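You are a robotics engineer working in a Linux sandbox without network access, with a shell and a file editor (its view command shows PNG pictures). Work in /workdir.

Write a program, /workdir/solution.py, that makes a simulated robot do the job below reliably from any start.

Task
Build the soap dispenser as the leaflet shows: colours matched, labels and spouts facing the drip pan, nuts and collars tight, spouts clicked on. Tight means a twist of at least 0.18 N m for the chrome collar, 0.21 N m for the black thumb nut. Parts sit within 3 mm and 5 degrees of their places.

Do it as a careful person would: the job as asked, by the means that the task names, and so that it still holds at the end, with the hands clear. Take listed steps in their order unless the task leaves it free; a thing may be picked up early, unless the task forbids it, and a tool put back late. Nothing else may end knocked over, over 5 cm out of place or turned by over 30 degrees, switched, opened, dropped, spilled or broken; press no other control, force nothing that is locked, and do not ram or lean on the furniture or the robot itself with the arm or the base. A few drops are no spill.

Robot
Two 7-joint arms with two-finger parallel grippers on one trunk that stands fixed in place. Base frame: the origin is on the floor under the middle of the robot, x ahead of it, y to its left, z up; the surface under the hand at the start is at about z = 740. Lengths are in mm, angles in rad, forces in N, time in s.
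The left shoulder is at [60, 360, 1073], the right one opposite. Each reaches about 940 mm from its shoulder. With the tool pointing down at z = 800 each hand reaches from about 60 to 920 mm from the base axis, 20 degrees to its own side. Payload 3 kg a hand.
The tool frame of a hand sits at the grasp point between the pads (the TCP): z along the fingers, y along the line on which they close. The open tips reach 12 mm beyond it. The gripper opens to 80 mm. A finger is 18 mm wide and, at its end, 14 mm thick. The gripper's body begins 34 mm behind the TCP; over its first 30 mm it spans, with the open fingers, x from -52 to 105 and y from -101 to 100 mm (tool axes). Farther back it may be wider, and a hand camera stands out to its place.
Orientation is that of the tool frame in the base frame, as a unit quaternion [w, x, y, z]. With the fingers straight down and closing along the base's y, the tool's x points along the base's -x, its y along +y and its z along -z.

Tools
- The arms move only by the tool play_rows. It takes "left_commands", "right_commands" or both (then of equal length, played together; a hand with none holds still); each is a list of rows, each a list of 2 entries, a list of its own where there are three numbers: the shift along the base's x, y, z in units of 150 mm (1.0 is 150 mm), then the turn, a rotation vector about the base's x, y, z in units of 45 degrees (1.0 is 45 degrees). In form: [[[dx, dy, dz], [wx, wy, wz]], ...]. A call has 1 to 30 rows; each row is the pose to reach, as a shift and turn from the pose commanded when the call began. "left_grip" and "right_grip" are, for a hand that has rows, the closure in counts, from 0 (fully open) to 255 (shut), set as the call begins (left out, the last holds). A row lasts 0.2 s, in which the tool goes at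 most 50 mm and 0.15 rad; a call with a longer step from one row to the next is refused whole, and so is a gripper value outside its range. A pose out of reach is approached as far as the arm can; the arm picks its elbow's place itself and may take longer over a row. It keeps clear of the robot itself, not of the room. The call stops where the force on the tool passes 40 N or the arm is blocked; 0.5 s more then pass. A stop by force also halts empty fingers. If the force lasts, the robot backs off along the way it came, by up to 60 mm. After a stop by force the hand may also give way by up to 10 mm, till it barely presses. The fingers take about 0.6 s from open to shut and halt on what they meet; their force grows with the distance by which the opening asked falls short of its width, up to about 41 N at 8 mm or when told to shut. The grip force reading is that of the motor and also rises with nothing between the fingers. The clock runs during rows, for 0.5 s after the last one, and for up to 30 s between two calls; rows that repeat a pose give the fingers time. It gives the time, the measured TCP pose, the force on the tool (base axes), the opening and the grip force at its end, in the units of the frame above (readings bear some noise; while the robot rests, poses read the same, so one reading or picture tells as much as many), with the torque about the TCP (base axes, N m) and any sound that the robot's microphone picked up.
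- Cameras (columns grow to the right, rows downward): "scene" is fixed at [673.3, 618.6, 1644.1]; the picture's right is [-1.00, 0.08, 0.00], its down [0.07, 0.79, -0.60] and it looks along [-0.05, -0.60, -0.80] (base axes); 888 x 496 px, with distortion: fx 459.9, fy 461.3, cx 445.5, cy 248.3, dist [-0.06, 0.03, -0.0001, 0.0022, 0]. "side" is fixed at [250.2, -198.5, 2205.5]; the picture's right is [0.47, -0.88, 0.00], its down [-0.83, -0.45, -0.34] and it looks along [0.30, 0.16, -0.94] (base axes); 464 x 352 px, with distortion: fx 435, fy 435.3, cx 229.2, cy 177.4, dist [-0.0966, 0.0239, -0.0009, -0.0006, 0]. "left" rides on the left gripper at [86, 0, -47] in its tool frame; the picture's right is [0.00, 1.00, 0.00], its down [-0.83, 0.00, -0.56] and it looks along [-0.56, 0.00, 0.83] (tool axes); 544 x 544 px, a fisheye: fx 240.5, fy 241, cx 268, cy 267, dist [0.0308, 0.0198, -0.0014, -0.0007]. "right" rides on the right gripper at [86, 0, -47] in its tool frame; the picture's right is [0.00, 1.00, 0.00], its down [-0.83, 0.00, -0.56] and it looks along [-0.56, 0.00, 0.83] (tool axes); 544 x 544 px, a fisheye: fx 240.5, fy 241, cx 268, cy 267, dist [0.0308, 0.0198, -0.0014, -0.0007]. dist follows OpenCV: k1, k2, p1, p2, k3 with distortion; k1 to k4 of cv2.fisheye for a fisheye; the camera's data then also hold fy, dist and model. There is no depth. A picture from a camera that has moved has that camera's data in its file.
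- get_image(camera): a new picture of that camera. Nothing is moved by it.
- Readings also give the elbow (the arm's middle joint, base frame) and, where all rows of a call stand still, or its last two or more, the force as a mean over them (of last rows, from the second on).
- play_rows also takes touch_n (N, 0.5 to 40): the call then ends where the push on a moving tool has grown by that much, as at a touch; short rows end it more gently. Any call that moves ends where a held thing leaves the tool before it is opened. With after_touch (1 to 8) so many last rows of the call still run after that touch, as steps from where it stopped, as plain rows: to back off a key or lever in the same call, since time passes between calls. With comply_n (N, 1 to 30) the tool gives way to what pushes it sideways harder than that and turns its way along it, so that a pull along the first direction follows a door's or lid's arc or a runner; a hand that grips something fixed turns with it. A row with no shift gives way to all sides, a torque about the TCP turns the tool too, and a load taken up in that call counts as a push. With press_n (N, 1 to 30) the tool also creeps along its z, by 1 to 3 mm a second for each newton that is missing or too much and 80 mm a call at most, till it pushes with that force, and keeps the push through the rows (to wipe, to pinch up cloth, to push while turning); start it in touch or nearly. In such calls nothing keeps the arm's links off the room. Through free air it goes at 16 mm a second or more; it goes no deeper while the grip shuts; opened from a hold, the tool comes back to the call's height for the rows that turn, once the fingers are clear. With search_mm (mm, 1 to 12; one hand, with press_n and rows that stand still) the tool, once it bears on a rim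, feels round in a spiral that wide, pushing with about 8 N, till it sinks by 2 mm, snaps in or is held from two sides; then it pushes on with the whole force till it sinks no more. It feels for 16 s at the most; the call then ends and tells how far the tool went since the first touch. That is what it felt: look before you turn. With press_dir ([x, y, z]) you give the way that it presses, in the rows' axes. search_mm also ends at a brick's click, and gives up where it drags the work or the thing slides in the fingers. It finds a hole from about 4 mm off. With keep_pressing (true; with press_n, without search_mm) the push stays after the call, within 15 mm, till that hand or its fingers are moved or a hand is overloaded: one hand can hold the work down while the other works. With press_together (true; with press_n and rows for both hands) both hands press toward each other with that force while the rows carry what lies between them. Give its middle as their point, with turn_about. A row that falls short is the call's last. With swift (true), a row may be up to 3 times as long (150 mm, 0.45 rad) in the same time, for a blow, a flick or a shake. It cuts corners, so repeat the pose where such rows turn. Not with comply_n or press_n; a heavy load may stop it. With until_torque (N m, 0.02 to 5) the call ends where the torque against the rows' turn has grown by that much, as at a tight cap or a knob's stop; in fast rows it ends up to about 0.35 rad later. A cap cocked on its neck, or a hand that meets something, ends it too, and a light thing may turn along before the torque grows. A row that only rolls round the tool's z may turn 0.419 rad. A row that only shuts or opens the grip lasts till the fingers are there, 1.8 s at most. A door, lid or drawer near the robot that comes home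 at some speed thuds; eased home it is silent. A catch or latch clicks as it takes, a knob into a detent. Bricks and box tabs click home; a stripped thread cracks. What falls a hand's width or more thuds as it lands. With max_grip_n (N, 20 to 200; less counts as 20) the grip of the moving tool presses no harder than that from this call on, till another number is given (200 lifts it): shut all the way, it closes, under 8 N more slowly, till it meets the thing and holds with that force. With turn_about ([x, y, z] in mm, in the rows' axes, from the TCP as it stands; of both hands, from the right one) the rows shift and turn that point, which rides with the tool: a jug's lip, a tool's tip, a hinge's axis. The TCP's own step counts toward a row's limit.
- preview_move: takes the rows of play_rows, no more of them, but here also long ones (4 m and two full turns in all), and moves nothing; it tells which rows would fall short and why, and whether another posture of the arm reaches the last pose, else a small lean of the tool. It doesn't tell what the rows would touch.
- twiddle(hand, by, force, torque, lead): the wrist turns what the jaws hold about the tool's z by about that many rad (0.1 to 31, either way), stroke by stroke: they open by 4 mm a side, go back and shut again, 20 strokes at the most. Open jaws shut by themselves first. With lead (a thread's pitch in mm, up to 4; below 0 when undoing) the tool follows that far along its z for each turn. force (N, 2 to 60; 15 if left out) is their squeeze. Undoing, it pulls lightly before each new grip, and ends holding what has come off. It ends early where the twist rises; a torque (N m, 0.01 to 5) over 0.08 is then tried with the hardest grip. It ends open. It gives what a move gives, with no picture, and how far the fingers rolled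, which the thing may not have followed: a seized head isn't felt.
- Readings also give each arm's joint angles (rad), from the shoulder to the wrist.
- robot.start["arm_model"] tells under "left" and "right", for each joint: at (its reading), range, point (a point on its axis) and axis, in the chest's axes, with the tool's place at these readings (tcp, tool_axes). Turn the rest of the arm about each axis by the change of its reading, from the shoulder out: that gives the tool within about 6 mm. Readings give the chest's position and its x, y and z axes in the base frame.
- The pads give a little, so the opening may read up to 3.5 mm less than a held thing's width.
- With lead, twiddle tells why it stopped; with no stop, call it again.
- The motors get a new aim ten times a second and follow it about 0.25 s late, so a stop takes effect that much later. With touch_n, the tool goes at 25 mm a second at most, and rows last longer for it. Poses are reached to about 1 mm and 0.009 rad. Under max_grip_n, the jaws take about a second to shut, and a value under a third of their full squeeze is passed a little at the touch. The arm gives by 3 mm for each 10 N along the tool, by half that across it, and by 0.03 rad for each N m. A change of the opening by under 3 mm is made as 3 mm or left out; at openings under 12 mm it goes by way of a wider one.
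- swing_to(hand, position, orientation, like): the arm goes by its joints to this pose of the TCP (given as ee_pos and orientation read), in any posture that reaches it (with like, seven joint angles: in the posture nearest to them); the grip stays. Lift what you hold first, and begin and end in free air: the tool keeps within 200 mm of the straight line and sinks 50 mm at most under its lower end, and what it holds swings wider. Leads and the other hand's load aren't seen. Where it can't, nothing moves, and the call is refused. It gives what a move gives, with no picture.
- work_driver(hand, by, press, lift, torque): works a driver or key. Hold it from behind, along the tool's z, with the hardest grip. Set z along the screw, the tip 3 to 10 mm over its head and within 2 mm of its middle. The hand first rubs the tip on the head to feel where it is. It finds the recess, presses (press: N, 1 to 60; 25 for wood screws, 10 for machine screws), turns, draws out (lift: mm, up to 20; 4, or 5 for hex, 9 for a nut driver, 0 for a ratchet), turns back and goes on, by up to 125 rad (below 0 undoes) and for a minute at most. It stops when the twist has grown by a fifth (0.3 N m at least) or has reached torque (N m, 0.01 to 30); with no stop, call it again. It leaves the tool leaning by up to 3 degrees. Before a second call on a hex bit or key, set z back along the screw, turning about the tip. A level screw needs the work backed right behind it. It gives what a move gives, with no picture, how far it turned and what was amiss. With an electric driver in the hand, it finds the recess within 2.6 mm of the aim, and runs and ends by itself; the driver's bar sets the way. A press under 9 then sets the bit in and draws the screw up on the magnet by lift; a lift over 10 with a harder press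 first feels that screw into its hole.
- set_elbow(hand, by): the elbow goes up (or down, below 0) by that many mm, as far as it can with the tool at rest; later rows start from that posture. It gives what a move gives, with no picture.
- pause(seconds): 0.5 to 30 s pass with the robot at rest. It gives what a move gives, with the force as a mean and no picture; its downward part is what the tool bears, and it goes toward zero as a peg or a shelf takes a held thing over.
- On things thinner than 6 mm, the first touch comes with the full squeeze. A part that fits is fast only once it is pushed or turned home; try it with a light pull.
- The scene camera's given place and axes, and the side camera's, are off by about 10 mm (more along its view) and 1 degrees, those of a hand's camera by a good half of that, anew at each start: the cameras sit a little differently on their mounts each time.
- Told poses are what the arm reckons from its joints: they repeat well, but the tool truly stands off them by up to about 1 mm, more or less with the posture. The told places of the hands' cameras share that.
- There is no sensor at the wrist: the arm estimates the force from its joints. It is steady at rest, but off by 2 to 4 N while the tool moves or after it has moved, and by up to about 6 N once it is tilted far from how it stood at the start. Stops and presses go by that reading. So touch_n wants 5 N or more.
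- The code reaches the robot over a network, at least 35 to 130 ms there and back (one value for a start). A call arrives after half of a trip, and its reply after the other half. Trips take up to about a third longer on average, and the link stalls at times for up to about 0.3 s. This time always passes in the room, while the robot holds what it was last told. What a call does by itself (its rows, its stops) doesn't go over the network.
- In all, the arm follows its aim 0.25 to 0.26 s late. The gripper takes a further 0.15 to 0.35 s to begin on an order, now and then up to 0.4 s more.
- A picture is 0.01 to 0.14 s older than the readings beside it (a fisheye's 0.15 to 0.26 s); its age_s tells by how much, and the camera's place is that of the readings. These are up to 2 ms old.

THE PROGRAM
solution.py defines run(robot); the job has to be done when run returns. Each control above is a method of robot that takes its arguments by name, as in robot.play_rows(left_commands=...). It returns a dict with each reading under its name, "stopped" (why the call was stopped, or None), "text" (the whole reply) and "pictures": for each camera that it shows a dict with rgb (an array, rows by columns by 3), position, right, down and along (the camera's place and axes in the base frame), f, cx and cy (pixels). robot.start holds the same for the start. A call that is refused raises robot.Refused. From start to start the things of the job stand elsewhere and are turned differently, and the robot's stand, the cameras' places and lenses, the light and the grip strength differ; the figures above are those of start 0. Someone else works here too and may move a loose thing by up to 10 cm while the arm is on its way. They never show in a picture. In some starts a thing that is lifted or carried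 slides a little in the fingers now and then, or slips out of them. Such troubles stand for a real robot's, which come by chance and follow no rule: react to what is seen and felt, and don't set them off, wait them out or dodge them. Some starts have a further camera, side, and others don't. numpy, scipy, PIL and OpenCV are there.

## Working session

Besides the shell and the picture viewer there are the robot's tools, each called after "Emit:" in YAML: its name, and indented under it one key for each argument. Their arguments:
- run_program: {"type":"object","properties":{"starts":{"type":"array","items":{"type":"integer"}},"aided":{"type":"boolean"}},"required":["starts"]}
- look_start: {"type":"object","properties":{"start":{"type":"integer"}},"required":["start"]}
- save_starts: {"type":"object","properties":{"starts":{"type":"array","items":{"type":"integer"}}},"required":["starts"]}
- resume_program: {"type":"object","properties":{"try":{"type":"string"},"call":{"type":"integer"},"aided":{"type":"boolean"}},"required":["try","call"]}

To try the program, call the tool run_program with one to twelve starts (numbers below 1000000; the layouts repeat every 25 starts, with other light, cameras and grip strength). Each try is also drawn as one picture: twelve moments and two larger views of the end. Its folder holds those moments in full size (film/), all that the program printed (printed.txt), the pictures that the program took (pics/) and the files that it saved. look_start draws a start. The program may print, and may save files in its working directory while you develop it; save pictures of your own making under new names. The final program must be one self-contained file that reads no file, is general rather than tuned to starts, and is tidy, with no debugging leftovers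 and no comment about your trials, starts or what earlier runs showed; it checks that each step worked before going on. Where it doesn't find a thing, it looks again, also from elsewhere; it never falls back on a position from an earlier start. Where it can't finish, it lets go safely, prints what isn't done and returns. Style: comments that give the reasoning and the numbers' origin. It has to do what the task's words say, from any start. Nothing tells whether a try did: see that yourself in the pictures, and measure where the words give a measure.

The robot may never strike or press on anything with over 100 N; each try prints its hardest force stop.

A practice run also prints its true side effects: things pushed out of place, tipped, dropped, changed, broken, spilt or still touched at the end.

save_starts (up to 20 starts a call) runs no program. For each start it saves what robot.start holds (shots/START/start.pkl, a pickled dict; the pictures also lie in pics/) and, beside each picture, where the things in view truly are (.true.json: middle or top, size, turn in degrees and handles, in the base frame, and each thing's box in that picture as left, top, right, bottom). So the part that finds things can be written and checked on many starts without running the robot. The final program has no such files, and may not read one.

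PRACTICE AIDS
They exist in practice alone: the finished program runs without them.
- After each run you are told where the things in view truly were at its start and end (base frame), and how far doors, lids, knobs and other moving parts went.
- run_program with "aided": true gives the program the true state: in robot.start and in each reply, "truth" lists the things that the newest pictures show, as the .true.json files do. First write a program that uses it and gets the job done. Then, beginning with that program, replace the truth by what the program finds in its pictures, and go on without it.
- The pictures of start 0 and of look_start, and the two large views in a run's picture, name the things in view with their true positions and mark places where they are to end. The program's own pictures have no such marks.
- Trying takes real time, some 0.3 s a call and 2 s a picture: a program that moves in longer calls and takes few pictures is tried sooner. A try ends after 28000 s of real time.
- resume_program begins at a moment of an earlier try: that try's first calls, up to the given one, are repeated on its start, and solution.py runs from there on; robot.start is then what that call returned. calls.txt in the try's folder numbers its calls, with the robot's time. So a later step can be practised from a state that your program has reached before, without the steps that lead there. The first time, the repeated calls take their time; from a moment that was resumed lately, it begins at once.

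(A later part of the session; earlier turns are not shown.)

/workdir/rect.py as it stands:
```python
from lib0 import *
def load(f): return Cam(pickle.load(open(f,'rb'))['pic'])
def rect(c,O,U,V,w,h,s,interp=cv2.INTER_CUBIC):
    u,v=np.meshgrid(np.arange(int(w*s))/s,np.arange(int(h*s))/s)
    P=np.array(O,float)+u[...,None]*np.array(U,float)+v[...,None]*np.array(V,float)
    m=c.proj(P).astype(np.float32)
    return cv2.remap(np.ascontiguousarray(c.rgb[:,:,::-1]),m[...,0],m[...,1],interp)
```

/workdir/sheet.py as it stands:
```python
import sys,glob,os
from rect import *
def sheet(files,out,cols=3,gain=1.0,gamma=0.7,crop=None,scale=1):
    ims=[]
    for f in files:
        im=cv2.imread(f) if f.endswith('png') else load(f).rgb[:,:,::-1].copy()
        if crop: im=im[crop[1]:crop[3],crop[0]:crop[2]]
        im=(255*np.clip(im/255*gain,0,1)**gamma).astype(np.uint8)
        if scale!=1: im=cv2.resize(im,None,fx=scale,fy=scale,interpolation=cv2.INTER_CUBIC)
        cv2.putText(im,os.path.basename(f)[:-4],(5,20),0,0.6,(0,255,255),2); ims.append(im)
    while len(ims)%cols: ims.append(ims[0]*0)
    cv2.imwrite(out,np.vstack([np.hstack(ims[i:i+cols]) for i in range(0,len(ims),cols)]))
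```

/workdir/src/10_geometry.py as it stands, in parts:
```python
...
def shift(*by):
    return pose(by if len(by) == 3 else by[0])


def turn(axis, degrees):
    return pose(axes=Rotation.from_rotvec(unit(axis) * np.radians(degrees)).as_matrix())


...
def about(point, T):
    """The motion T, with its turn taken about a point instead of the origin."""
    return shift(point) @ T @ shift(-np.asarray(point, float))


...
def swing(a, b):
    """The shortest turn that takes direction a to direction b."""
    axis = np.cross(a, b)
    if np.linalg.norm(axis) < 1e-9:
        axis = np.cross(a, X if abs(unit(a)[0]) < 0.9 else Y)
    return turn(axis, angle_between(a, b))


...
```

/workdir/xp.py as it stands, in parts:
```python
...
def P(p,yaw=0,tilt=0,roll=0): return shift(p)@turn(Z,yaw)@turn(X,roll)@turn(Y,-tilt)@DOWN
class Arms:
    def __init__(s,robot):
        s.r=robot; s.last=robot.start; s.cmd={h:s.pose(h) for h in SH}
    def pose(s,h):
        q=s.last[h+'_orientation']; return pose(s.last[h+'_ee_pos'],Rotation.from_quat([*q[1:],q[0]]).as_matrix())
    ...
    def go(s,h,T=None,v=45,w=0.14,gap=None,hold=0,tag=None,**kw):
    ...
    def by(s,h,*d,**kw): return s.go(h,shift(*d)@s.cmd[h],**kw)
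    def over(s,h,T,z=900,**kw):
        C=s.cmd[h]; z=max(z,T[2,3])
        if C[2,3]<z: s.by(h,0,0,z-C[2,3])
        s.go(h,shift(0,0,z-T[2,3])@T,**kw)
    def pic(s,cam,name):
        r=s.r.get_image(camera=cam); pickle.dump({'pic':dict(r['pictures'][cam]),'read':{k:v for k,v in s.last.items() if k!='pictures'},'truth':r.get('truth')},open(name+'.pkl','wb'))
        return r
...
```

View /workdir/v/a.png

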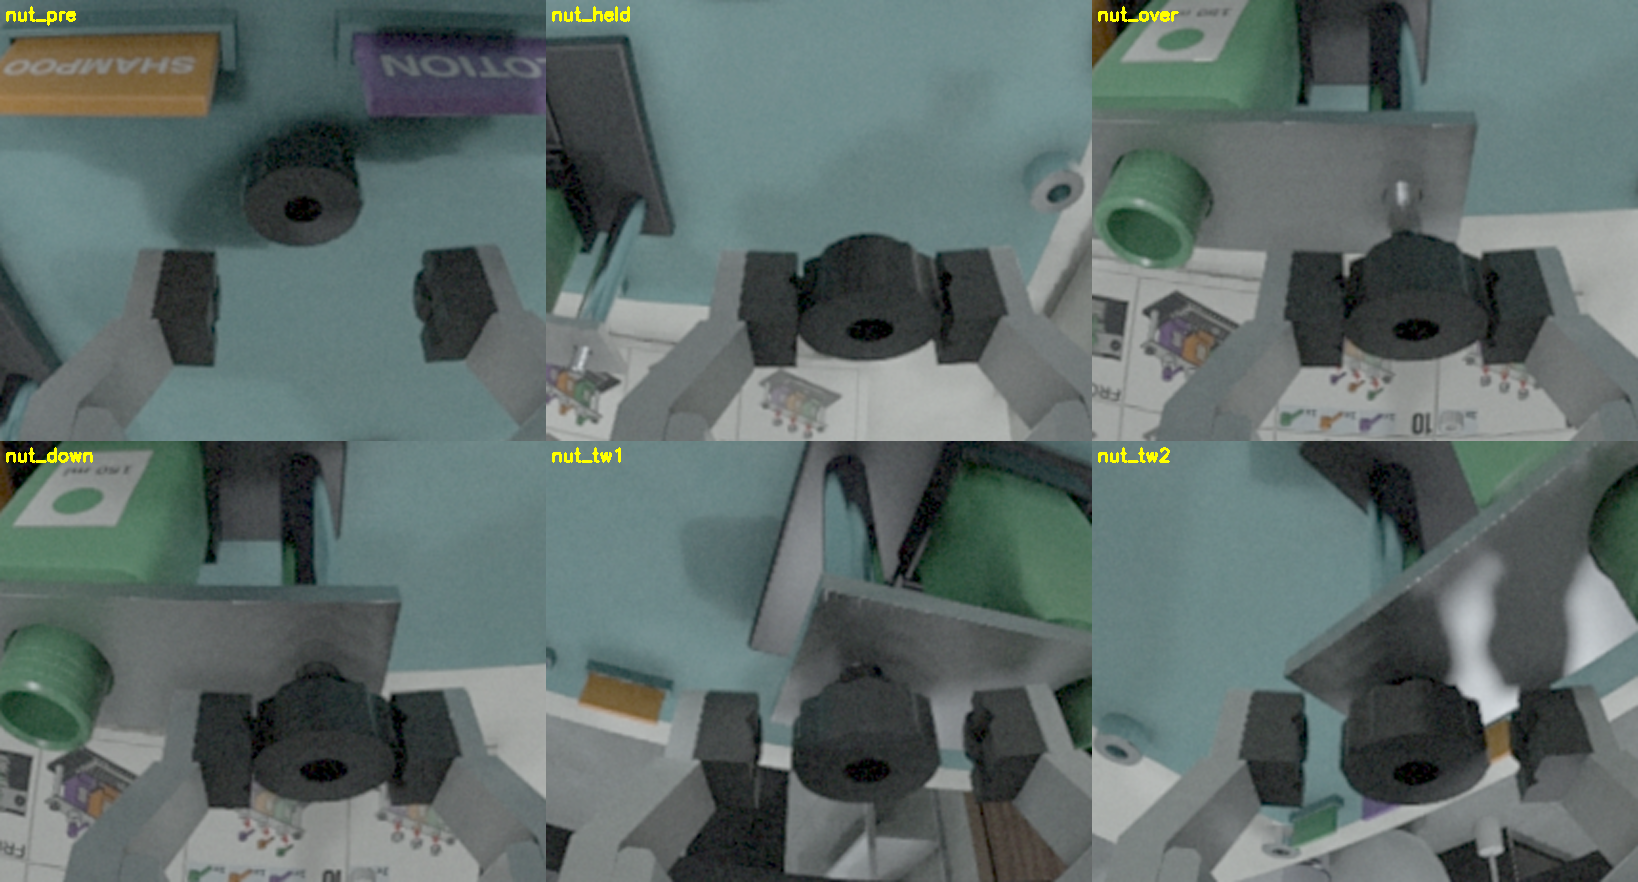

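```bash
cd /workdir; python -c "
import pickle
s=pickle.load(open('shots/0/start.pkl','rb'))
for h in ('left','right'):
  m=s['arm_model'][h]; print(m)
print(pickle.load(open('runs/009_start0/nut_down.pkl','rb'))['read']['text'][-600:])
"
cat >> xp.py <<'E'
def roll(A,h,ang,step=.4,lead=0,hold=0,tag='roll',**kw):
    n=max(1,int(np.ceil(abs(ang)/step))); C=A.cmd[h]; z=C[:3,2]
    rows=[[(z*lead*ang*k/n/2/np.pi/150).tolist(),(z*ang*k/n/(np.pi/4)).tolist()] for k in range(1,n+1)]; rows+=[rows[-1]]*hold
    j0=A.last[h+'_joint angles'][6]
    A.last=A.r.play_rows(**{h+'_commands':rows},**kw)
    A.cmd[h]=C@turn(Z,np.degrees(ang))@shift(0,0,lead*ang/2/np.pi)
    L=A.last; odd=L['stopped'] or 'short' in L['text'] or 'press_n' in kw
    if tag: print(tag,'t',L['t'],'dj %.3f'%(L[h+'_joint angles'][6]-j0),'j',L[h+'_joint angles'][6],L[h+'_ee_pos'],'F',L[h+'_wrist_force'],'Mz',L[h+'_ft_torque'][2],'gap',L[h+'_finger_gap'],str(L['stopped'])[:90],[(k,v) for k,v in L.items() if 'sound' in k or 'heard' in k])
    if odd: A.cmd[h]=A.pose(h)
    return L
def mz(A,h,tag): 
    L=A.last; print(tag,'t',L['t'],'j',L[h+'_joint angles'][6],'F',L[h+'_wrist_force'],'Mz',L[h+'_ft_torque'][2],'gap',L[h+'_finger_gap'],L[h+'_finger_force'],[(k,v) for k,v in L.items() if 'sound' in k or 'heard' in k])
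E
cat > e8.py <<'E'
def run(robot):
    A=Arms(robot); h='left'
    A.last=robot.pause(seconds=.5); A.cmd[h]=A.pose(h)
    for k in range(5):
        A.go(h,gap=0); mz(A,h,'shut')
        L=roll(A,h,3.0,.4,1.25,until_torque=.15)
        if L['stopped']:
            A.go(h,gap=36); mz(A,h,'open'); A.go(h,gap=0); mz(A,h,'shut'); break
        A.go(h,gap=36); mz(A,h,'open')
        roll(A,h,-3.0,.4,tag='back')
    for k in range(14):
        roll(A,h,.04,tag='inc')
    A.go(h,gap=36); mz(A,h,'open'); A.pic(h,'nut_end')
E
cat > e8h.py <<'E'
import types
def _fix(robot):
    if 'left_orientation' not in robot.start: robot.start=robot.pause(seconds=.5)
E
sed -i 's/        s.r=robot; s.last=robot.start; s.cmd/        s.r=robot; s.last=robot.start if "left_orientation" in robot.start else robot.pause(seconds=.5); s.cmd/' xp.py
cat src/10_geometry.py xp.py e8.py > solution.py
```

```text
{'at': [0.04887, -0.01134, 0.01501, 2.23455, 0.00017, 0.91822, 0.06405], 'range': [[-2.86234, 2.86234], [-1.72788, 1.72788], [-2.86234, 2.86234], [0.10472, 3.03687], [-2.86234, 2.86234], [-0.57596, 3.12414], [-3.64774, 2.07694]], 'point': [[60.0, 360.0, 0.0], [60.0, 360.0, 0.0], [56.4, 360.2, 316.0], [138.8, 354.9, 316.9], [493.3, 332.2, 149.3], [493.3, 332.2, 149.3], [581.1, 326.6, 42.4]], 'axis': [[0.0, 0.0, -1.0], [0.0488, 0.9988, 0.0], [0.0113, -0.0006, -0.9999], [0.0639, 0.998, 0.0002], [-0.793, 0.0507, 0.6071], [0.0638, 0.998, 0.0], [-0.0002, 0.0, 1.0]], 'slides': [False, False, False, False, False, False, False], 'tcp': [581.1, 326.6, -57.6], 'tool_axes': [[-1.0, -0.0003, -0.0002], [-0.0003, 1.0, 0.0], [0.0002, 0.0, -1.0]]}
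{'at': [0.26808, 0.185, 0.09774, 1.77657, -0.01972, 1.18176, 0.37036], 'range': [[-2.86234, 2.86234], [-1.72788, 1.72788], [-2.86234, 2.86234], [0.10472, 3.03687], [-2.86234, 2.86234], [-0.57596, 3.12414], [-3.64774, 2.07694]], 'point': [[60.0, -360.0, 0.0], [60.0, -360.0, 0.0], [116.1, -344.6, 310.6], [191.8, -315.5, 295.5], [552.5, -176.6, 225.8], [552.5, -176.6, 225.8], [634.4, -144.7, 118.8]], 'axis': [[0.0, 0.0, 1.0], [-0.2648, 0.9643, 0.0], [0.1774, 0.0487, 0.9829], [-0.3561, 0.9343, 0.018], [0.8618, 0.3358, -0.3801], [-0.3631, 0.9317, -0.0003], [-0.0007, -0.0006, -1.0]], 'slides': [False, False, False, False, False, False, False], 'tcp': [634.4, -144.8, 18.8], 'tool_axes': [[-1.0, -0.0013, 0.0007], [-0.0013, 1.0, -0.0006], [-0.0007, -0.0006, -1.0]]}
ight_orientation: [-0.001, 0.001, 1.0, 0.002]
right_wrist_force: [-0.9, 0.1, 1.7]
right_ft_torque: [0.03, -0.2, -0.03]
right_finger_gap: 56.3
right_finger_force: 0.1
right_joint angles: [-0.094, 0.094, 0.152, 2.204, -0.014, 0.846, 0.068]
right_elbow: [171.0, -358.0, 1380.0]
left joints allow a turn about the tool's z of: [4.363, -1.745]
chest position: [-0.1, -0.2, 1072.9]
chest axes: [[1.0, 0.0, 0.0], [0.0, 1.0, 0.0], [0.0, 0.0, 1.0]]
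stopped in row 8 (left hand): the force on the tool changed by as much as was asked; the commanded pose now lies on the row's line, as far along as the tool got
```

Emit:
resume_program:
  try: "009_start0"
  call: 103

```text
start 0: the program ran to its end; ended at 262 s after 29 calls; force stops 0; side effects: none; picture: runs/010_start0/film.png
truly, at the start (base frame, mm): white drip pan middle [623.0, -60.0, 755.0], turned -90.0 degrees; steel grid middle [674.0, -449.0, 758.0], turned -89.0 degrees; green flask middle [791.0, 227.0, 803.0], turned -113.0 degrees; green name tile middle [628.0, 285.0, 762.0], turned -90.0 degrees; white pump middle [858.0, -290.0, 812.0], turned -90.0 degrees; orange flask middle [853.0, 295.0, 803.0], turned -90.0 degrees; orange name tile middle [628.0, 145.0, 762.0], turned -90.0 degrees; white pump middle [858.0, -345.0, 812.0], turned -90.0 degrees; purple flask middle [785.0, 141.0, 803.0], turned 82.0 degrees; purple name tile middle [628.0, 215.0, 762.0], turned -90.0 degrees; white pump middle [858.0, -400.0, 812.0], turned -90.0 degrees; steel locking bar middle [871.0, -60.0, 762.0], turned -90.0 degrees; chrome collar middle [602.0, 357.0, 749.0], turned 118.0 degrees; green spout middle [576.0, -377.0, 749.0], turned -104.0 degrees; chrome collar middle [771.0, 309.0, 757.0], turned 61.0 degrees; orange spout middle [717.0, -270.0, 759.0], turned -57.0 degrees
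truly, at the end (base frame, mm): white drip pan middle [712.0, -121.0, 771.0], turned -90.0 degrees; steel grid middle [674.0, -449.0, 758.0], turned -89.0 degrees; green flask middle [782.0, 12.0, 815.0], turned -91.0 degrees; green name tile middle [628.0, 285.0, 762.0], turned -90.0 degrees; white pump middle [858.0, -290.0, 812.0], turned -90.0 degrees; orange flask middle [781.0, -61.0, 815.0], turned -90.0 degrees; orange name tile middle [628.0, 145.0, 762.0], turned -90.0 degrees; white pump middle [858.0, -345.0, 812.0], turned -90.0 degrees; purple flask middle [780.0, -133.0, 815.0], turned -90.0 degrees; purple name tile middle [628.0, 215.0, 762.0], turned -90.0 degrees; white pump middle [858.0, -400.0, 812.0], turned -90.0 degrees; steel locking bar middle [782.0, -61.0, 853.0], turned -91.0 degrees; chrome collar middle [602.0, 357.0, 749.0], turned 118.0 degrees; green spout middle [576.0, -377.0, 749.0], turned -104.0 degrees; chrome collar middle [771.0, 309.0, 757.0], turned 61.0 degrees; orange spout middle [717.0, -270.0, 759.0], turned -57.0 degrees
shut t 229.7 j -3.335 F [-0.8, 1.4, -1.0] Mz 0.08 gap 26.6 41.0 []
roll t 232.8 dj -0.313 j -3.648 [780.0, 65.6, 872.2] F [-5.0, -9.6, -0.9] Mz -0.13 gap 26.6 None []
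open t 234.4 j -3.649 F [-1.0, 0.0, -0.9] Mz -0.08 gap 36.5 0.0 []
back t 236.6 dj 3.001 j -0.648 [782.9, 71.5, 872.3] F [-1.1, 1.4, -1.2] Mz -0.02 gap 36.5 None []
shut t 237.8 j -0.656 F [-3.6, -0.1, -0.9] Mz -0.03 gap 27.2 41.0 []
roll t 240.9 dj -2.983 j -3.639 [779.2, 64.0, 871.1] F [-6.1, -9.1, 2.1] Mz 0.06 gap 26.9 None []
open t 242.5 j -3.639 F [0.3, 2.0, 1.0] Mz 0.03 gap 35.8 0.1 []
back t 244.7 dj 2.993 j -0.646 [782.3, 71.5, 870.9] F [-2.2, -0.3, -1.7] Mz -0.06 gap 36.2 None []
shut t 245.9 j -0.66 F [-2.6, -1.7, -0.9] Mz -0.05 gap 26.6 41.3 []
roll t 247.4 dj -0.937 j -1.597 [783.0, 70.2, 870.6] F [-0.4, 2.6, -0.2] Mz 0.06 gap 26.6 stopped in row 3 (left hand): the torque grew by the amount asked; the commanded pose is n []
open t 248.6 j -1.599 F [-1.1, 2.8, -0.2] Mz 0.04 gap 36.5 0.1 []
shut t 249.8 j -1.599 F [-1.0, 2.8, -0.2] Mz 0.03 gap 26.6 41.1 []
inc t 250.6 dj -0.040 j -1.639 [783.0, 70.2, 870.6] F [-0.7, 1.3, -0.1] Mz 0.01 gap 26.6 None []
inc t 251.4 dj -0.038 j -1.677 [783.1, 70.1, 870.6] F [-1.1, 1.4, 0.2] Mz 0.0 gap 26.6 None []
inc t 252.2 dj -0.047 j -1.724 [783.1, 70.1, 870.6] F [-0.4, 1.1, -0.3] Mz 0.1 gap 26.6 None []
inc t 253.0 dj -0.035 j -1.759 [783.1, 70.1, 870.6] F [-0.9, 2.0, 0.0] Mz -0.08 gap 26.6 None []
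inc t 253.8 dj -0.040 j -1.799 [783.1, 70.0, 870.6] F [-0.9, 1.5, 1.4] Mz -0.04 gap 26.6 None []
inc t 254.6 dj -0.048 j -1.847 [783.2, 70.0, 870.6] F [-0.5, 0.9, 0.7] Mz -0.01 gap 26.6 None []
inc t 255.4 dj -0.034 j -1.881 [783.2, 70.0, 870.5] F [-0.8, -0.2, -0.1] Mz 0.04 gap 26.6 None []
inc t 256.2 dj -0.041 j -1.922 [783.2, 69.9, 870.5] F [-2.4, 0.1, -0.3] Mz 0.16 gap 26.6 None []
inc t 257.0 dj -0.047 j -1.969 [783.2, 69.9, 870.5] F [-1.1, 0.0, -0.3] Mz 0.04 gap 26.6 None []
inc t 257.8 dj -0.035 j -2.004 [783.3, 69.8, 870.5] F [-1.4, 0.8, 0.6] Mz -0.12 gap 26.6 None []
inc t 258.6 dj -0.035 j -2.039 [783.3, 69.8, 870.5] F [-0.8, 0.0, 1.2] Mz 0.09 gap 26.6 None []
inc t 259.4 dj -0.043 j -2.082 [783.3, 69.8, 870.5] F [-0.4, 0.3, 1.6] Mz 0.05 gap 26.6 None []
inc t 260.2 dj -0.040 j -2.122 [783.3, 69.7, 870.5] F [-0.4, -0.6, 1.1] Mz 0.1 gap 26.6 None []
inc t 261.0 dj -0.040 j -2.162 [783.3, 69.7, 870.5] F [-0.2, -1.3, 1.1] Mz 0.11 gap 26.6 None []
open t 262.2 j -2.162 F [-1.1, 0.0, 1.0] Mz -0.01 gap 36.5 0.0 []
```

```bash
cd /workdir; cat runs/010_start0/printed.txt
```

```text
shut t 229.7 j -3.335 F [-0.8, 1.4, -1.0] Mz 0.08 gap 26.6 41.0 []
roll t 232.8 dj -0.313 j -3.648 [780.0, 65.6, 872.2] F [-5.0, -9.6, -0.9] Mz -0.13 gap 26.6 None []
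open t 234.4 j -3.649 F [-1.0, 0.0, -0.9] Mz -0.08 gap 36.5 0.0 []
back t 236.6 dj 3.001 j -0.648 [782.9, 71.5, 872.3] F [-1.1, 1.4, -1.2] Mz -0.02 gap 36.5 None []
shut t 237.8 j -0.656 F [-3.6, -0.1, -0.9] Mz -0.03 gap 27.2 41.0 []
roll t 240.9 dj -2.983 j -3.639 [779.2, 64.0, 871.1] F [-6.1, -9.1, 2.1] Mz 0.06 gap 26.9 None []
open t 242.5 j -3.639 F [0.3, 2.0, 1.0] Mz 0.03 gap 35.8 0.1 []
back t 244.7 dj 2.993 j -0.646 [782.3, 71.5, 870.9] F [-2.2, -0.3, -1.7] Mz -0.06 gap 36.2 None []
shut t 245.9 j -0.66 F [-2.6, -1.7, -0.9] Mz -0.05 gap 26.6 41.3 []
roll t 247.4 dj -0.937 j -1.597 [783.0, 70.2, 870.6] F [-0.4, 2.6, -0.2] Mz 0.06 gap 26.6 stopped in row 3 (left hand): the torque grew by the amount asked; the commanded pose is n []
open t 248.6 j -1.599 F [-1.1, 2.8, -0.2] Mz 0.04 gap 36.5 0.1 []
shut t 249.8 j -1.599 F [-1.0, 2.8, -0.2] Mz 0.03 gap 26.6 41.1 []
inc t 250.6 dj -0.040 j -1.639 [783.0, 70.2, 870.6] F [-0.7, 1.3, -0.1] Mz 0.01 gap 26.6 None []
inc t 251.4 dj -0.038 j -1.677 [783.1, 70.1, 870.6] F [-1.1, 1.4, 0.2] Mz 0.0 gap 26.6 None []
inc t 252.2 dj -0.047 j -1.724 [783.1, 70.1, 870.6] F [-0.4, 1.1, -0.3] Mz 0.1 gap 26.6 None []
inc t 253.0 dj -0.035 j -1.759 [783.1, 70.1, 870.6] F [-0.9, 2.0, 0.0] Mz -0.08 gap 26.6 None []
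inc t 253.8 dj -0.040 j -1.799 [783.1, 70.0, 870.6] F [-0.9, 1.5, 1.4] Mz -0.04 gap 26.6 None []
inc t 254.6 dj -0.048 j -1.847 [783.2, 70.0, 870.6] F [-0.5, 0.9, 0.7] Mz -0.01 gap 26.6 None []
inc t 255.4 dj -0.034 j -1.881 [783.2, 70.0, 870.5] F [-0.8, -0.2, -0.1] Mz 0.04 gap 26.6 None []
inc t 256.2 dj -0.041 j -1.922 [783.2, 69.9, 870.5] F [-2.4, 0.1, -0.3] Mz 0.16 gap 26.6 None []
inc t 257.0 dj -0.047 j -1.969 [783.2, 69.9, 870.5] F [-1.1, 0.0, -0.3] Mz 0.04 gap 26.6 None []
inc t 257.8 dj -0.035 j -2.004 [783.3, 69.8, 870.5] F [-1.4, 0.8, 0.6] Mz -0.12 gap 26.6 None []
inc t 258.6 dj -0.035 j -2.039 [783.3, 69.8, 870.5] F [-0.8, 0.0, 1.2] Mz 0.09 gap 26.6 None []
inc t 259.4 dj -0.043 j -2.082 [783.3, 69.8, 870.5] F [-0.4, 0.3, 1.6] Mz 0.05 gap 26.6 None []
inc t 260.2 dj -0.040 j -2.122 [783.3, 69.7, 870.5] F [-0.4, -0.6, 1.1] Mz 0.1 gap 26.6 None []
inc t 261.0 dj -0.040 j -2.162 [783.3, 69.7, 870.5] F [-0.2, -1.3, 1.1] Mz 0.11 gap 26.6 None []
open t 262.2 j -2.162 F [-1.1, 0.0, 1.0] Mz -0.01 gap 36.5 0.0 []
```

```bash
cd /workdir; cat > e8.py <<'E'
def run(robot):
    A=Arms(robot); h='left'; A.cmd[h]=pose((783,70.4,871.9),A.cmd[h][:3,:3]); A.cmd[h]=about(A.cmd[h][:3,3],swing(A.cmd[h][:3,2],-Z))@A.cmd[h]
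    for k in range(5):
        roll(A,h,A.last[h+'_joint angles'][6]-1.4,.41,tag='back')
        A.go(h,gap=0); mz(A,h,'shut')
        for i in range(4):
            L=roll(A,h,1.1,.3,1.25,until_torque=.3)
            if L['stopped']: break
        if L['stopped']:
            A.go(h,gap=36); mz(A,h,'open'); A.pic(h,'nut_tight'); roll(A,h,-1,tag='back'); A.go(h,gap=0); mz(A,h,'shut'); break
        A.go(h,gap=36); mz(A,h,'open')
    for k in range(12):
        roll(A,h,.04,tag='inc')
    A.go(h,gap=36); mz(A,h,'open'); A.pic(h,'nut_end')
E
cat src/10_geometry.py xp.py e8.py > solution.py
```

```text
(no output)
```

Emit:
resume_program:
  try: "009_start0"
  call: 103

```text
start 0: the program ran to its end; ended at 283 s after 43 calls; force stops 0; side effects: none; picture: runs/011_start0/film.png
truly, at the start (base frame, mm): white drip pan middle [623.0, -60.0, 755.0], turned -90.0 degrees; steel grid middle [674.0, -449.0, 758.0], turned -89.0 degrees; green flask middle [791.0, 227.0, 803.0], turned -113.0 degrees; green name tile middle [628.0, 285.0, 762.0], turned -90.0 degrees; white pump middle [858.0, -290.0, 812.0], turned -90.0 degrees; orange flask middle [853.0, 295.0, 803.0], turned -90.0 degrees; orange name tile middle [628.0, 145.0, 762.0], turned -90.0 degrees; white pump middle [858.0, -345.0, 812.0], turned -90.0 degrees; purple flask middle [785.0, 141.0, 803.0], turned 82.0 degrees; purple name tile middle [628.0, 215.0, 762.0], turned -90.0 degrees; white pump middle [858.0, -400.0, 812.0], turned -90.0 degrees; steel locking bar middle [871.0, -60.0, 762.0], turned -90.0 degrees; chrome collar middle [602.0, 357.0, 749.0], turned 118.0 degrees; green spout middle [576.0, -377.0, 749.0], turned -104.0 degrees; chrome collar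 middle [771.0, 309.0, 757.0], turned 61.0 degrees; orange spout middle [717.0, -270.0, 759.0], turned -57.0 degrees
truly, at the end (base frame, mm): white drip pan middle [713.0, -120.0, 771.0], turned -90.0 degrees; steel grid middle [674.0, -449.0, 758.0], turned -89.0 degrees; green flask middle [782.0, 13.0, 815.0], turned -90.0 degrees; green name tile middle [628.0, 285.0, 762.0], turned -90.0 degrees; white pump middle [858.0, -290.0, 812.0], turned -90.0 degrees; orange flask middle [783.0, -59.0, 815.0], turned -90.0 degrees; orange name tile middle [628.0, 145.0, 762.0], turned -90.0 degrees; white pump middle [858.0, -345.0, 812.0], turned -90.0 degrees; purple flask middle [783.0, -131.0, 815.0], turned -89.0 degrees; purple name tile middle [628.0, 215.0, 762.0], turned -90.0 degrees; white pump middle [858.0, -400.0, 812.0], turned -90.0 degrees; steel locking bar middle [783.0, -59.0, 853.0], turned -90.0 degrees; chrome collar middle [602.0, 357.0, 749.0], turned 118.0 degrees; green spout middle [576.0, -377.0, 749.0], turned -104.0 degrees; chrome collar middle [771.0, 309.0, 757.0], turned 61.0 degrees; orange spout middle [717.0, -270.0, 759.0], turned -57.0 degrees
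[]
back t 252.7 dj 4.162 j 1.157 [783.3, 70.5, 870.5] F [-0.3, 2.1, -0.1] Mz -0.06 gap 36.2 None []
shut t 253.9 j 1.148 F [-1.6, 3.2, 0.7] Mz 0.04 gap 26.6 41.0 []
roll t 255.3 dj -1.022 j 0.126 [783.3, 70.2, 869.9] F [-1.9, -1.4, -0.6] Mz 0.02 gap 26.6 None []
roll t 256.7 dj -1.034 j -0.908 [782.6, 70.0, 869.8] F [1.1, -3.2, 0.5] Mz 0.01 gap 26.6 None []
roll t 258.1 dj -1.040 j -1.948 [782.1, 70.3, 869.5] F [-3.2, -0.6, 0.1] Mz -0.09 gap 26.6 None []
roll t 259.5 dj -1.052 j -3.0 [782.1, 70.8, 869.4] F [-5.7, 0.9, 0.5] Mz 0.05 gap 26.6 None []
open t 260.7 j -2.995 F [0.2, 1.0, -0.1] Mz 0.14 gap 36.5 0.1 []
back t 263.6 dj 4.147 j 1.152 [782.9, 71.1, 869.4] F [-0.1, 0.8, 0.6] Mz -0.07 gap 36.5 None []
shut t 264.8 j 1.15 F [-0.9, -0.1, 0.3] Mz -0.09 gap 26.9 40.9 []
roll t 266.6 dj -1.031 j 0.119 [782.6, 70.7, 869.5] F [-2.6, 0.3, -1.5] Mz 0.01 gap 26.9 None []
roll t 268.1 dj -0.850 j -0.731 [782.5, 70.9, 869.3] F [-2.5, 2.5, 0.6] Mz 0.01 gap 26.6 stopped in row 4 (left hand): the torque grew by the amount asked; the commanded pose is n []
open t 269.3 j -0.73 F [-1.4, 0.8, -0.8] Mz 0.03 gap 36.5 0.1 []
back t 270.6 dj 0.948 j 0.218 [782.5, 70.8, 869.3] F [-1.4, 0.7, 0.8] Mz -0.04 gap 36.5 None []
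shut t 271.8 j 0.215 F [-1.1, 1.2, 0.1] Mz -0.03 gap 26.6 40.7 []
inc t 272.6 dj -0.033 j 0.182 [782.6, 70.7, 869.3] F [-2.7, 1.6, 1.7] Mz 0.11 gap 26.6 None []
inc t 273.4 dj -0.039 j 0.143 [782.6, 70.7, 869.3] F [-0.2, 0.1, 0.0] Mz 0.01 gap 26.6 None []
inc t 274.1 dj -0.038 j 0.105 [782.6, 70.7, 869.3] F [-1.7, 0.5, -0.5] Mz 0.18 gap 26.6 None []
inc t 274.9 dj -0.035 j 0.07 [782.6, 70.7, 869.3] F [-2.8, 2.9, 1.2] Mz 0.49 gap 26.6 None []
inc t 275.7 dj -0.039 j 0.031 [782.6, 70.7, 869.3] F [0.0, 0.4, 0.0] Mz 0.36 gap 26.6 None []
inc t 276.5 dj -0.036 j -0.005 [782.6, 70.7, 869.3] F [-2.7, 0.0, 1.0] Mz 0.25 gap 26.6 None []
inc t 277.3 dj -0.035 j -0.04 [782.6, 70.8, 869.3] F [0.2, -1.4, 0.4] Mz 0.38 gap 26.6 None []
inc t 278.1 dj -0.035 j -0.075 [782.6, 70.8, 869.3] F [1.1, -0.3, -0.7] Mz 0.56 gap 26.6 None []
inc t 279.0 dj -0.038 j -0.113 [782.6, 70.8, 869.3] F [-0.8, 0.4, 0.1] Mz 0.28 gap 26.6 None []
inc t 279.8 dj -0.035 j -0.148 [782.6, 70.8, 869.3] F [-1.2, 3.3, 0.2] Mz 0.29 gap 26.6 None []
inc t 280.6 dj -0.039 j -0.187 [782.6, 70.8, 869.3] F [-2.8, 2.6, 0.1] Mz 0.58 gap 26.6 None []
inc t 281.4 dj -0.036 j -0.223 [782.7, 70.8, 869.3] F [-1.7, 2.4, 0.4] Mz 0.63 gap 26.9 None []
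open t 282.5 j -0.241 F [-0.3, 3.1, -0.2] Mz 0.09 gap 36.8 0.0 []
```

```bash
cd /workdir; head -9 runs/011_start0/printed.txt;  python -c "
from sheet import *
sheet(['runs/009_start0/nut_tw2.pkl','runs/011_start0/nut_tight.pkl','runs/011_start0/nut_end.pkl'],'v/a.png',3,crop=(180,250,360,410),scale=3,gamma=.5)"
```

```text
back t 230.0 dj 4.475 j 1.14 [782.9, 70.5, 871.9] F [-1.3, 1.4, 0.1] Mz -0.15 gap 41.9 None []
shut t 231.7 j 1.136 F [-2.5, 1.4, 0.3] Mz -0.06 gap 26.6 41.1 []
roll t 233.1 dj -1.037 j 0.099 [783.2, 70.4, 871.5] F [4.2, -3.0, -0.1] Mz -0.01 gap 26.6 None []
roll t 234.5 dj -1.031 j -0.932 [782.6, 70.2, 871.5] F [-0.9, -2.4, -0.3] Mz 0.05 gap 26.6 None []
roll t 235.9 dj -1.037 j -1.969 [782.1, 70.4, 871.3] F [-0.7, -2.1, -0.1] Mz -0.05 gap 26.6 None []
roll t 237.3 dj -1.042 j -3.011 [782.3, 70.8, 871.0] F [-1.4, -0.5, -0.2] Mz 0.09 gap 26.6 None []
open t 238.5 j -3.011 F [-1.2, 0.5, -0.2] Mz 0.07 gap 36.5 0.0 []
back t 241.3 dj 4.161 j 1.15 [783.3, 71.3, 871.0] F [-2.1, 1.0, -0.5] Mz 0.03 gap 36.5 None []
shut t 242.5 j 1.145 F [-1.2, 0.8, -0.7] Mz -0.02 gap 27.2 41.2 []
```

View /workdir/v/a.png

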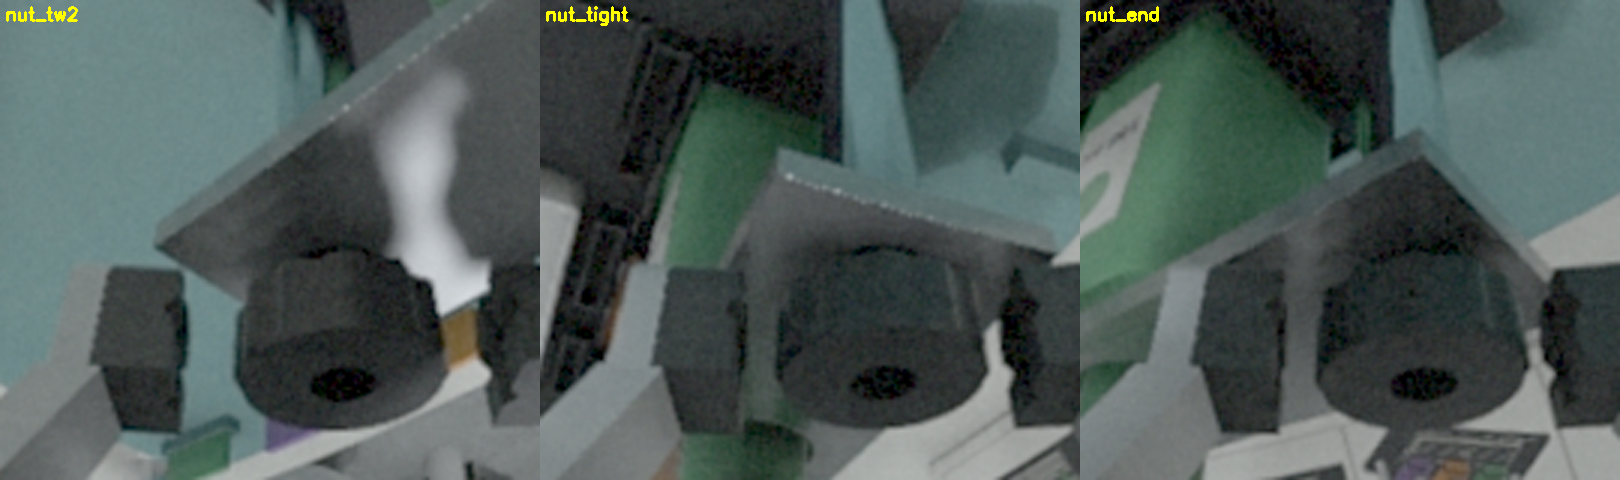

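```bash
cd /workdir; sed -i "s/\[(k,v) for k,v in L.items() if 'sound' in k or 'heard' in k\]/odd_keys(L)/" xp.py; cat >> xp.py <<'E'
def odd_keys(L): return [l[:100] for l in L['text'].split('\n') if not l.startswith(('left','right','chest','truth','t:','stopped'))]
E
cat > e9.py <<'E'
def run(robot):
    A=Arms(robot); R,L='right','left'; y0=-59.2; h=L
    A.by(L,0,0,80); A.go(L,P((640,330,960),0))
    T=P((858,-289.5,867),0,8); A.over(R,T,930,gap=24); A.pic(R,'pump_pre'); A.go(R,T,v=20); A.go(R,gap=0,tag='pump'); A.by(R,0,0,125,v=25); A.pic(R,'pump_held')
    Q=P((783,y0,992),0,8); A.go(R,Q,hold=1); A.pic(R,'pump_over'); A.by(R,0,0,-60,v=10,tag='in'); A.by(R,0,0,-44,v=4,touch_n=6,tag='down'); A.pic(R,'pump_down'); A.go(R,gap=30); A.by(R,0,0,60); A.pic(R,'pump_set')
    A.go(R,P((600,-330,960)))
    h=R
    T=P((771,309.6,748+18),0); A.over(L,T,900,gap=48); A.go(L,shift(0,0,35)@T); A.pic(L,'col_pre'); A.go(L,T,v=15); A.go(L,gap=0,tag='collar'); A.by(L,0,0,100); A.pic(L,'col_held')
    Q=P((640,-5,766),0); A.go(L,P((640,200,900))); A.over(L,Q,900); A.go(L,shift(0,0,5)@Q); A.by(L,0,0,-9,v=3,touch_n=6,tag='stage'); A.go(L,gap=48); A.by(L,0,0,150); A.go(L,P((600,330,960)))
    A.over(R,Q,900,gap=48); A.go(R,Q,v=25); A.go(R,gap=0,tag='collar'); A.by(R,0,0,170)
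    Q=P((783,y0,930),0); A.go(R,Q,hold=1); A.pic(R,'col_over'); A.by(R,0,0,-56,v=4,touch_n=6,tag='down'); A.pic(R,'col_down')
    for k in range(6):
        A.go(h,gap=44); roll(A,h,-(A.last[h+'_joint angles'][6]+3.0),.41,tag='back'); A.pic(h,f'col_{k}')
        A.go(h,gap=0); mz(A,h,'shut')
        for i in range(2):
            M=roll(A,h,2.2,.3,2.0,until_torque=.3)
            if M['stopped']: break
        if M['stopped']: break
    for k in range(8): roll(A,h,.04,tag='inc')
    A.go(h,gap=44); mz(A,h,'open'); A.pic(h,'col_end'); A.by(R,0,0,60); A.pic(R,'col_set')
    T=P((735,-257.5,748+20),33); A.go(R,P((700,-250,950),33)); A.over(R,T,900,gap=38); A.go(R,shift(0,0,35)@T); A.pic(R,'sp_pre'); A.go(R,T,v=15); A.go(R,gap=0,tag='spout'); A.by(R,0,0,170); A.pic(R,'sp_held')
    Q=P((783,y0,930),0); A.go(R,Q,hold=1); A.pic(R,'sp_over'); A.by(R,0,0,-30,v=2,touch_n=6,tag='down'); print(odd_keys(A.last)); A.pic(R,'sp_down')
    for k in range(10): A.by(R,0,0,-1.5,hold=1,tag='push'); print(odd_keys(A.last))
    A.pic(R,'sp_pushed')
E
cat src/10_geometry.py xp.py e9.py > solution.py; tail -2 runs/011_start0/calls.txt
```

```text
145 282.5 s play_rows
146 282.8 s get_image
```

Emit:
resume_program:
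  try: "011_start0"
  call: 146

```text
start 0: the program ran to its end; ended at 400 s after 92 calls; force stops 0; side effects: sd orange head is still touched; picture: runs/012_start0/film.png
truly, at the start (base frame, mm): white drip pan middle [623.0, -60.0, 755.0], turned -90.0 degrees; steel grid middle [674.0, -449.0, 758.0], turned -89.0 degrees; green flask middle [791.0, 227.0, 803.0], turned -113.0 degrees; green name tile middle [628.0, 285.0, 762.0], turned -90.0 degrees; white pump middle [858.0, -290.0, 812.0], turned -90.0 degrees; orange flask middle [853.0, 295.0, 803.0], turned -90.0 degrees; orange name tile middle [628.0, 145.0, 762.0], turned -90.0 degrees; white pump middle [858.0, -345.0, 812.0], turned -90.0 degrees; purple flask middle [785.0, 141.0, 803.0], turned 82.0 degrees; purple name tile middle [628.0, 215.0, 762.0], turned -90.0 degrees; white pump middle [858.0, -400.0, 812.0], turned -90.0 degrees; steel locking bar middle [871.0, -60.0, 762.0], turned -90.0 degrees; chrome collar middle [602.0, 357.0, 749.0], turned 118.0 degrees; green spout middle [576.0, -377.0, 749.0], turned -104.0 degrees; chrome collar middle [771.0, 309.0, 757.0], turned 61.0 degrees; orange spout middle [717.0, -270.0, 759.0], turned -57.0 degrees
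truly, at the end (base frame, mm): white drip pan middle [713.0, -120.0, 771.0], turned -90.0 degrees; steel grid middle [674.0, -449.0, 758.0], turned -89.0 degrees; green flask middle [783.0, 13.0, 815.0], turned -90.0 degrees; green name tile middle [628.0, 285.0, 762.0], turned -90.0 degrees; white pump middle [785.0, -60.0, 842.0], turned -89.0 degrees; orange flask middle [784.0, -60.0, 816.0], turned -90.0 degrees; orange name tile middle [628.0, 145.0, 762.0], turned -90.0 degrees; white pump middle [858.0, -345.0, 812.0], turned -90.0 degrees; purple flask middle [783.0, -131.0, 815.0], turned -89.0 degrees; purple name tile middle [628.0, 215.0, 762.0], turned -90.0 degrees; white pump middle [858.0, -400.0, 812.0], turned -90.0 degrees; steel locking bar middle [783.0, -59.0, 853.0], turned -90.0 degrees; chrome collar middle [602.0, 357.0, 749.0], turned 118.0 degrees; green spout middle [576.0, -377.0, 749.0], turned -104.0 degrees; chrome collar middle [784.0, -59.0, 868.0], turned 45.0 degrees; orange spout middle [762.0, -59.0, 903.0], turned -90.0 degrees
 -0.7, 1.4] Mz -0.14 gap 32.6 stopped in row 8 (right hand): the torque grew by the amount asked; the commanded pose is  []
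inc t 367.5 dj 0.034 j 1.052 [782.2, -58.9, 885.8] F [-0.5, -0.2, 1.4] Mz -0.05 gap 32.6 None []
inc t 368.4 dj 0.020 j 1.072 [782.4, -58.9, 885.8] F [-0.2, -0.3, 3.2] Mz 0.37 gap 32.6 None []
inc t 369.2 dj 0.042 j 1.114 [782.4, -59.1, 885.8] F [-0.6, 0.0, 1.3] Mz 0.39 gap 32.6 None []
inc t 369.9 dj 0.040 j 1.154 [782.8, -59.3, 885.8] F [-0.3, -1.2, 2.6] Mz 0.35 gap 32.6 None []
inc t 370.9 dj 0.042 j 1.196 [782.4, -58.8, 885.9] F [-0.2, -1.0, 3.1] Mz 0.26 gap 32.6 None []
inc t 371.6 dj 0.036 j 1.232 [781.9, -58.7, 886.0] F [0.5, -0.2, 2.1] Mz 0.26 gap 32.6 None []
inc t 372.4 dj 0.037 j 1.269 [781.9, -58.8, 885.9] F [-0.3, 0.4, 1.2] Mz 0.2 gap 32.6 None []
inc t 373.2 dj 0.040 j 1.309 [782.0, -59.0, 885.9] F [0.1, 0.2, 0.0] Mz 0.15 gap 32.3 None []
open t 374.4 j 1.318 F [-0.6, 0.0, -0.1] Mz -0.08 gap 44.2 0.0 []
spout r [ 734.3 -258.1  767.5] d [-0.7 -0.6 -0.5] F [-0.9, 0.7, 2.4] M [-0.18, -0.21, -0.02] gap 23.0 41.0 {'t': '383.6'}
down r [782.7 -59.  919.6] d [-0.3  0.2 19.6] F [-0.1, 0.2, 2.7] M [-0.1, 0.09, 0.06] gap 23.0 41.0 {'stopped': 'stopped in row 9 (right hand): the force on the tool changed by as muc', 't': '389.3'}
[]
push r [782.5 -59.2 919.4] d [-0.2 -0.2  1.3] F [-0.6, 0.4, 4.6] M [-0.13, 0.04, 0.07] gap 23.0 41.0 {'t': '390.4'}
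[]
push r [782.6 -59.1 919.3] d [-0.1 -0.1  2.7] F [-0.9, 0.1, 6.0] M [-0.13, 0.06, 0.06] gap 23.0 40.9 {'t': '391.4'}
[]
push r [782.8 -59.  919.1] d [0.1 0.  4. ] F [-1.2, -0.1, 7.5] M [-0.14, 0.07, 0.07] gap 23.0 40.7 {'t': '392.4'}
[]
push r [782.8 -59.2 913.3] d [ 0.1 -0.2 -0.3] F [-0.7, 0.2, 0.2] M [-0.15, -0.07, 0.05] gap 23.0 40.8 {'t': '393.4'}
[]
push r [782.8 -59.1 912.3] d [ 0.1 -0.1  0.2] F [-0.6, 0.2, 0.7] M [-0.17, -0.05, 0.07] gap 23.0 40.6 {'t': '394.4'}
[]
push r [782.8 -58.9 911.8] d [0.1 0.1 1.2] F [-1.3, -0.1, 4.1] M [-0.16, -0.06, 0.06] gap 23.0 41.3 {'t': '395.4'}
[]
push r [783.  -58.8 911.8] d [0.3 0.2 2.7] F [-1.7, -0.6, 6.2] M [-0.14, -0.1, 0.07] gap 23.0 40.4 {'t': '396.4'}
[]
push r [782.7 -59.3 911.6] d [ 0.  -0.3  4. ] F [-1.8, 0.1, 7.5] M [-0.13, -0.09, 0.06] gap 23.0 41.2 {'t': '397.4'}
[]
push r [783.1 -59.1 911.6] d [ 0.4 -0.1  5.5] F [-2.2, -0.8, 9.1] M [-0.17, -0.07, 0.09] gap 23.0 41.2 {'t': '398.4'}
[]
push r [783.1 -59.1 910.6] d [ 0.4 -0.1  6. ] F [-4.7, -1.5, 11.5] M [-0.21, 0.04, 0.04] gap 23.0 41.3 {'t': '399.4', 'heard': 'snap'}
['heard: snap']
```

```bash
cd /workdir; cut -c1-230 runs/012_start0/printed.txt
```

```text
pump r [ 858.1 -289.2  867.7] d [0.1 0.3 0.7] F [-1.1, 0.4, 3.2] M [-0.17, 0.02, -0.09] gap 7.0 41.1 {'t': '291.3'}
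in r [783.4 -59.3 931.9] d [ 0.4 -0.1 -0.1] F [-0.1, 0.9, 1.0] M [0.02, 0.07, 0.02] gap 7.0 41.2 {'t': '297.1'}
down r [783.  -59.7 896.6] d [ 0.  -0.5  8.6] F [-1.4, 0.2, 2.2] M [-0.09, 0.04, -0.11] gap 7.0 40.9 {'stopped': 'stopped in row 11 (right hand): the force on the tool changed by as mu', 't': '299.9'}
collar l [771.3 309.2 766.8] d [ 0.3 -0.4  0.8] F [-1.0, 0.0, -1.7] M [0.18, -0.16, -0.06] gap 33.3 41.0 {'t': '311.7'}
stage l [639.9  -4.9 766.5] d [-0.1  0.1  4.5] F [-1.3, 0.8, -1.0] M [0.21, -0.15, 0.05] gap 33.3 41.1 {'stopped': 'stopped in row 3 (left hand): the force on the tool changed by as much', 't': '319.1'}
collar r [639.6  -4.2 765.8] d [-0.4  0.8 -0.2] F [0.3, 0.4, 1.2] M [0.0, -0.01, -0.02] gap 33.3 41.4 {'t': '329.4'}
down r [784.3 -58.5 891.2] d [ 1.3  0.7 17.2] F [-0.3, -0.1, 1.9] M [-0.01, 0.02, -0.01] gap 33.3 40.7 {'stopped': 'stopped in row 12 (right hand): the force on the tool changed by as mu', 't': '335.5'}
back t 339.3 dj -3.279 j -2.843 [782.6, -57.9, 889.9] F [0.5, 0.3, 1.1] Mz -0.05 gap 44.2 None []
shut t 341.1 j -2.838 F [0.7, 0.2, 1.5] Mz -0.02 gap 32.3 41.1 []
roll t 343.3 dj 2.110 j -0.728 [782.5, -58.4, 888.8] F [-3.1, -1.9, 1.1] Mz -0.01 gap 32.3 None []
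roll t 345.5 dj 2.072 j 1.344 [782.6, -58.5, 887.7] F [-1.1, -1.2, 0.8] Mz -0.09 gap 32.3 None []
back t 349.6 dj -4.126 j -2.786 [783.0, -59.1, 888.7] F [-1.1, 0.5, -0.1] Mz -0.08 gap 44.2 None []
shut t 351.2 j -2.787 F [-1.0, 0.5, 1.4] Mz -0.03 gap 32.6 40.3 []
roll t 353.4 dj 2.108 j -0.679 [782.6, -58.8, 887.8] F [-0.4, 0.4, 1.6] Mz -0.05 gap 32.6 None []
roll t 356.0 dj 2.077 j 1.398 [782.0, -58.7, 886.6] F [-1.6, -1.7, 1.1] Mz 0.05 gap 32.6 None []
back t 360.2 dj -4.173 j -2.777 [783.2, -58.4, 887.9] F [-0.2, 0.3, 0.5] Mz -0.13 gap 43.8 None []
shut t 362.0 j -2.766 F [0.5, -0.6, 1.2] Mz -0.1 gap 32.6 40.8 []
roll t 364.6 dj 2.089 j -0.677 [782.4, -58.7, 886.2] F [-0.7, 0.7, 1.3] Mz -0.09 gap 32.6 None []
roll t 366.7 dj 1.695 j 1.018 [782.3, -58.7, 885.8] F [0.5, -0.7, 1.4] Mz -0.14 gap 32.6 stopped in row 8 (right hand): the torque grew by the amount asked; the commanded pose is  []
inc t 367.5 dj 0.034 j 1.052 [782.2, -58.9, 885.8] F [-0.5, -0.2, 1.4] Mz -0.05 gap 32.6 None []
inc t 368.4 dj 0.020 j 1.072 [782.4, -58.9, 885.8] F [-0.2, -0.3, 3.2] Mz 0.37 gap 32.6 None []
inc t 369.2 dj 0.042 j 1.114 [782.4, -59.1, 885.8] F [-0.6, 0.0, 1.3] Mz 0.39 gap 32.6 None []
inc t 369.9 dj 0.040 j 1.154 [782.8, -59.3, 885.8] F [-0.3, -1.2, 2.6] Mz 0.35 gap 32.6 None []
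inc t 370.9 dj 0.042 j 1.196 [782.4, -58.8, 885.9] F [-0.2, -1.0, 3.1] Mz 0.26 gap 32.6 None []
inc t 371.6 dj 0.036 j 1.232 [781.9, -58.7, 886.0] F [0.5, -0.2, 2.1] Mz 0.26 gap 32.6 None []
inc t 372.4 dj 0.037 j 1.269 [781.9, -58.8, 885.9] F [-0.3, 0.4, 1.2] Mz 0.2 gap 32.6 None []
inc t 373.2 dj 0.040 j 1.309 [782.0, -59.0, 885.9] F [0.1, 0.2, 0.0] Mz 0.15 gap 32.3 None []
open t 374.4 j 1.318 F [-0.6, 0.0, -0.1] Mz -0.08 gap 44.2 0.0 []
spout r [ 734.3 -258.1  767.5] d [-0.7 -0.6 -0.5] F [-0.9, 0.7, 2.4] M [-0.18, -0.21, -0.02] gap 23.0 41.0 {'t': '383.6'}
down r [782.7 -59.  919.6] d [-0.3  0.2 19.6] F [-0.1, 0.2, 2.7] M [-0.1, 0.09, 0.06] gap 23.0 41.0 {'stopped': 'stopped in row 9 (right hand): the force on the tool changed by as muc', 't': '389.3'}
[]
push r [782.5 -59.2 919.4] d [-0.2 -0.2  1.3] F [-0.6, 0.4, 4.6] M [-0.13, 0.04, 0.07] gap 23.0 41.0 {'t': '390.4'}
[]
push r [782.6 -59.1 919.3] d [-0.1 -0.1  2.7] F [-0.9, 0.1, 6.0] M [-0.13, 0.06, 0.06] gap 23.0 40.9 {'t': '391.4'}
[]
push r [782.8 -59.  919.1] d [0.1 0.  4. ] F [-1.2, -0.1, 7.5] M [-0.14, 0.07, 0.07] gap 23.0 40.7 {'t': '392.4'}
[]
push r [782.8 -59.2 913.3] d [ 0.1 -0.2 -0.3] F [-0.7, 0.2, 0.2] M [-0.15, -0.07, 0.05] gap 23.0 40.8 {'t': '393.4'}
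[]
push r [782.8 -59.1 912.3] d [ 0.1 -0.1  0.2] F [-0.6, 0.2, 0.7] M [-0.17, -0.05, 0.07] gap 23.0 40.6 {'t': '394.4'}
[]
push r [782.8 -58.9 911.8] d [0.1 0.1 1.2] F [-1.3, -0.1, 4.1] M [-0.16, -0.06, 0.06] gap 23.0 41.3 {'t': '395.4'}
[]
push r [783.  -58.8 911.8] d [0.3 0.2 2.7] F [-1.7, -0.6, 6.2] M [-0.14, -0.1, 0.07] gap 23.0 40.4 {'t': '396.4'}
[]
push r [782.7 -59.3 911.6] d [ 0.  -0.3  4. ] F [-1.8, 0.1, 7.5] M [-0.13, -0.09, 0.06] gap 23.0 41.2 {'t': '397.4'}
[]
push r [783.1 -59.1 911.6] d [ 0.4 -0.1  5.5] F [-2.2, -0.8, 9.1] M [-0.17, -0.07, 0.09] gap 23.0 41.2 {'t': '398.4'}
[]
push r [783.1 -59.1 910.6] d [ 0.4 -0.1  6. ] F [-4.7, -1.5, 11.5] M [-0.21, 0.04, 0.04] gap 23.0 41.3 {'t': '399.4', 'heard': 'snap'}
['heard: snap']
```

```bash
cd /workdir; python -c "
from sheet import *
sheet(['runs/012_start0/%s.pkl'%k for k in 'pump_pre pump_held pump_over pump_down pump_set col_pre col_held col_over col_down col_0 col_1 col_end col_set sp_pre sp_held sp_over sp_down sp_pushed'.split()],'v/a.png',5,crop=(170,190,370,420),scale=1.7,gamma=.6)"
```

```text
(no output)
```

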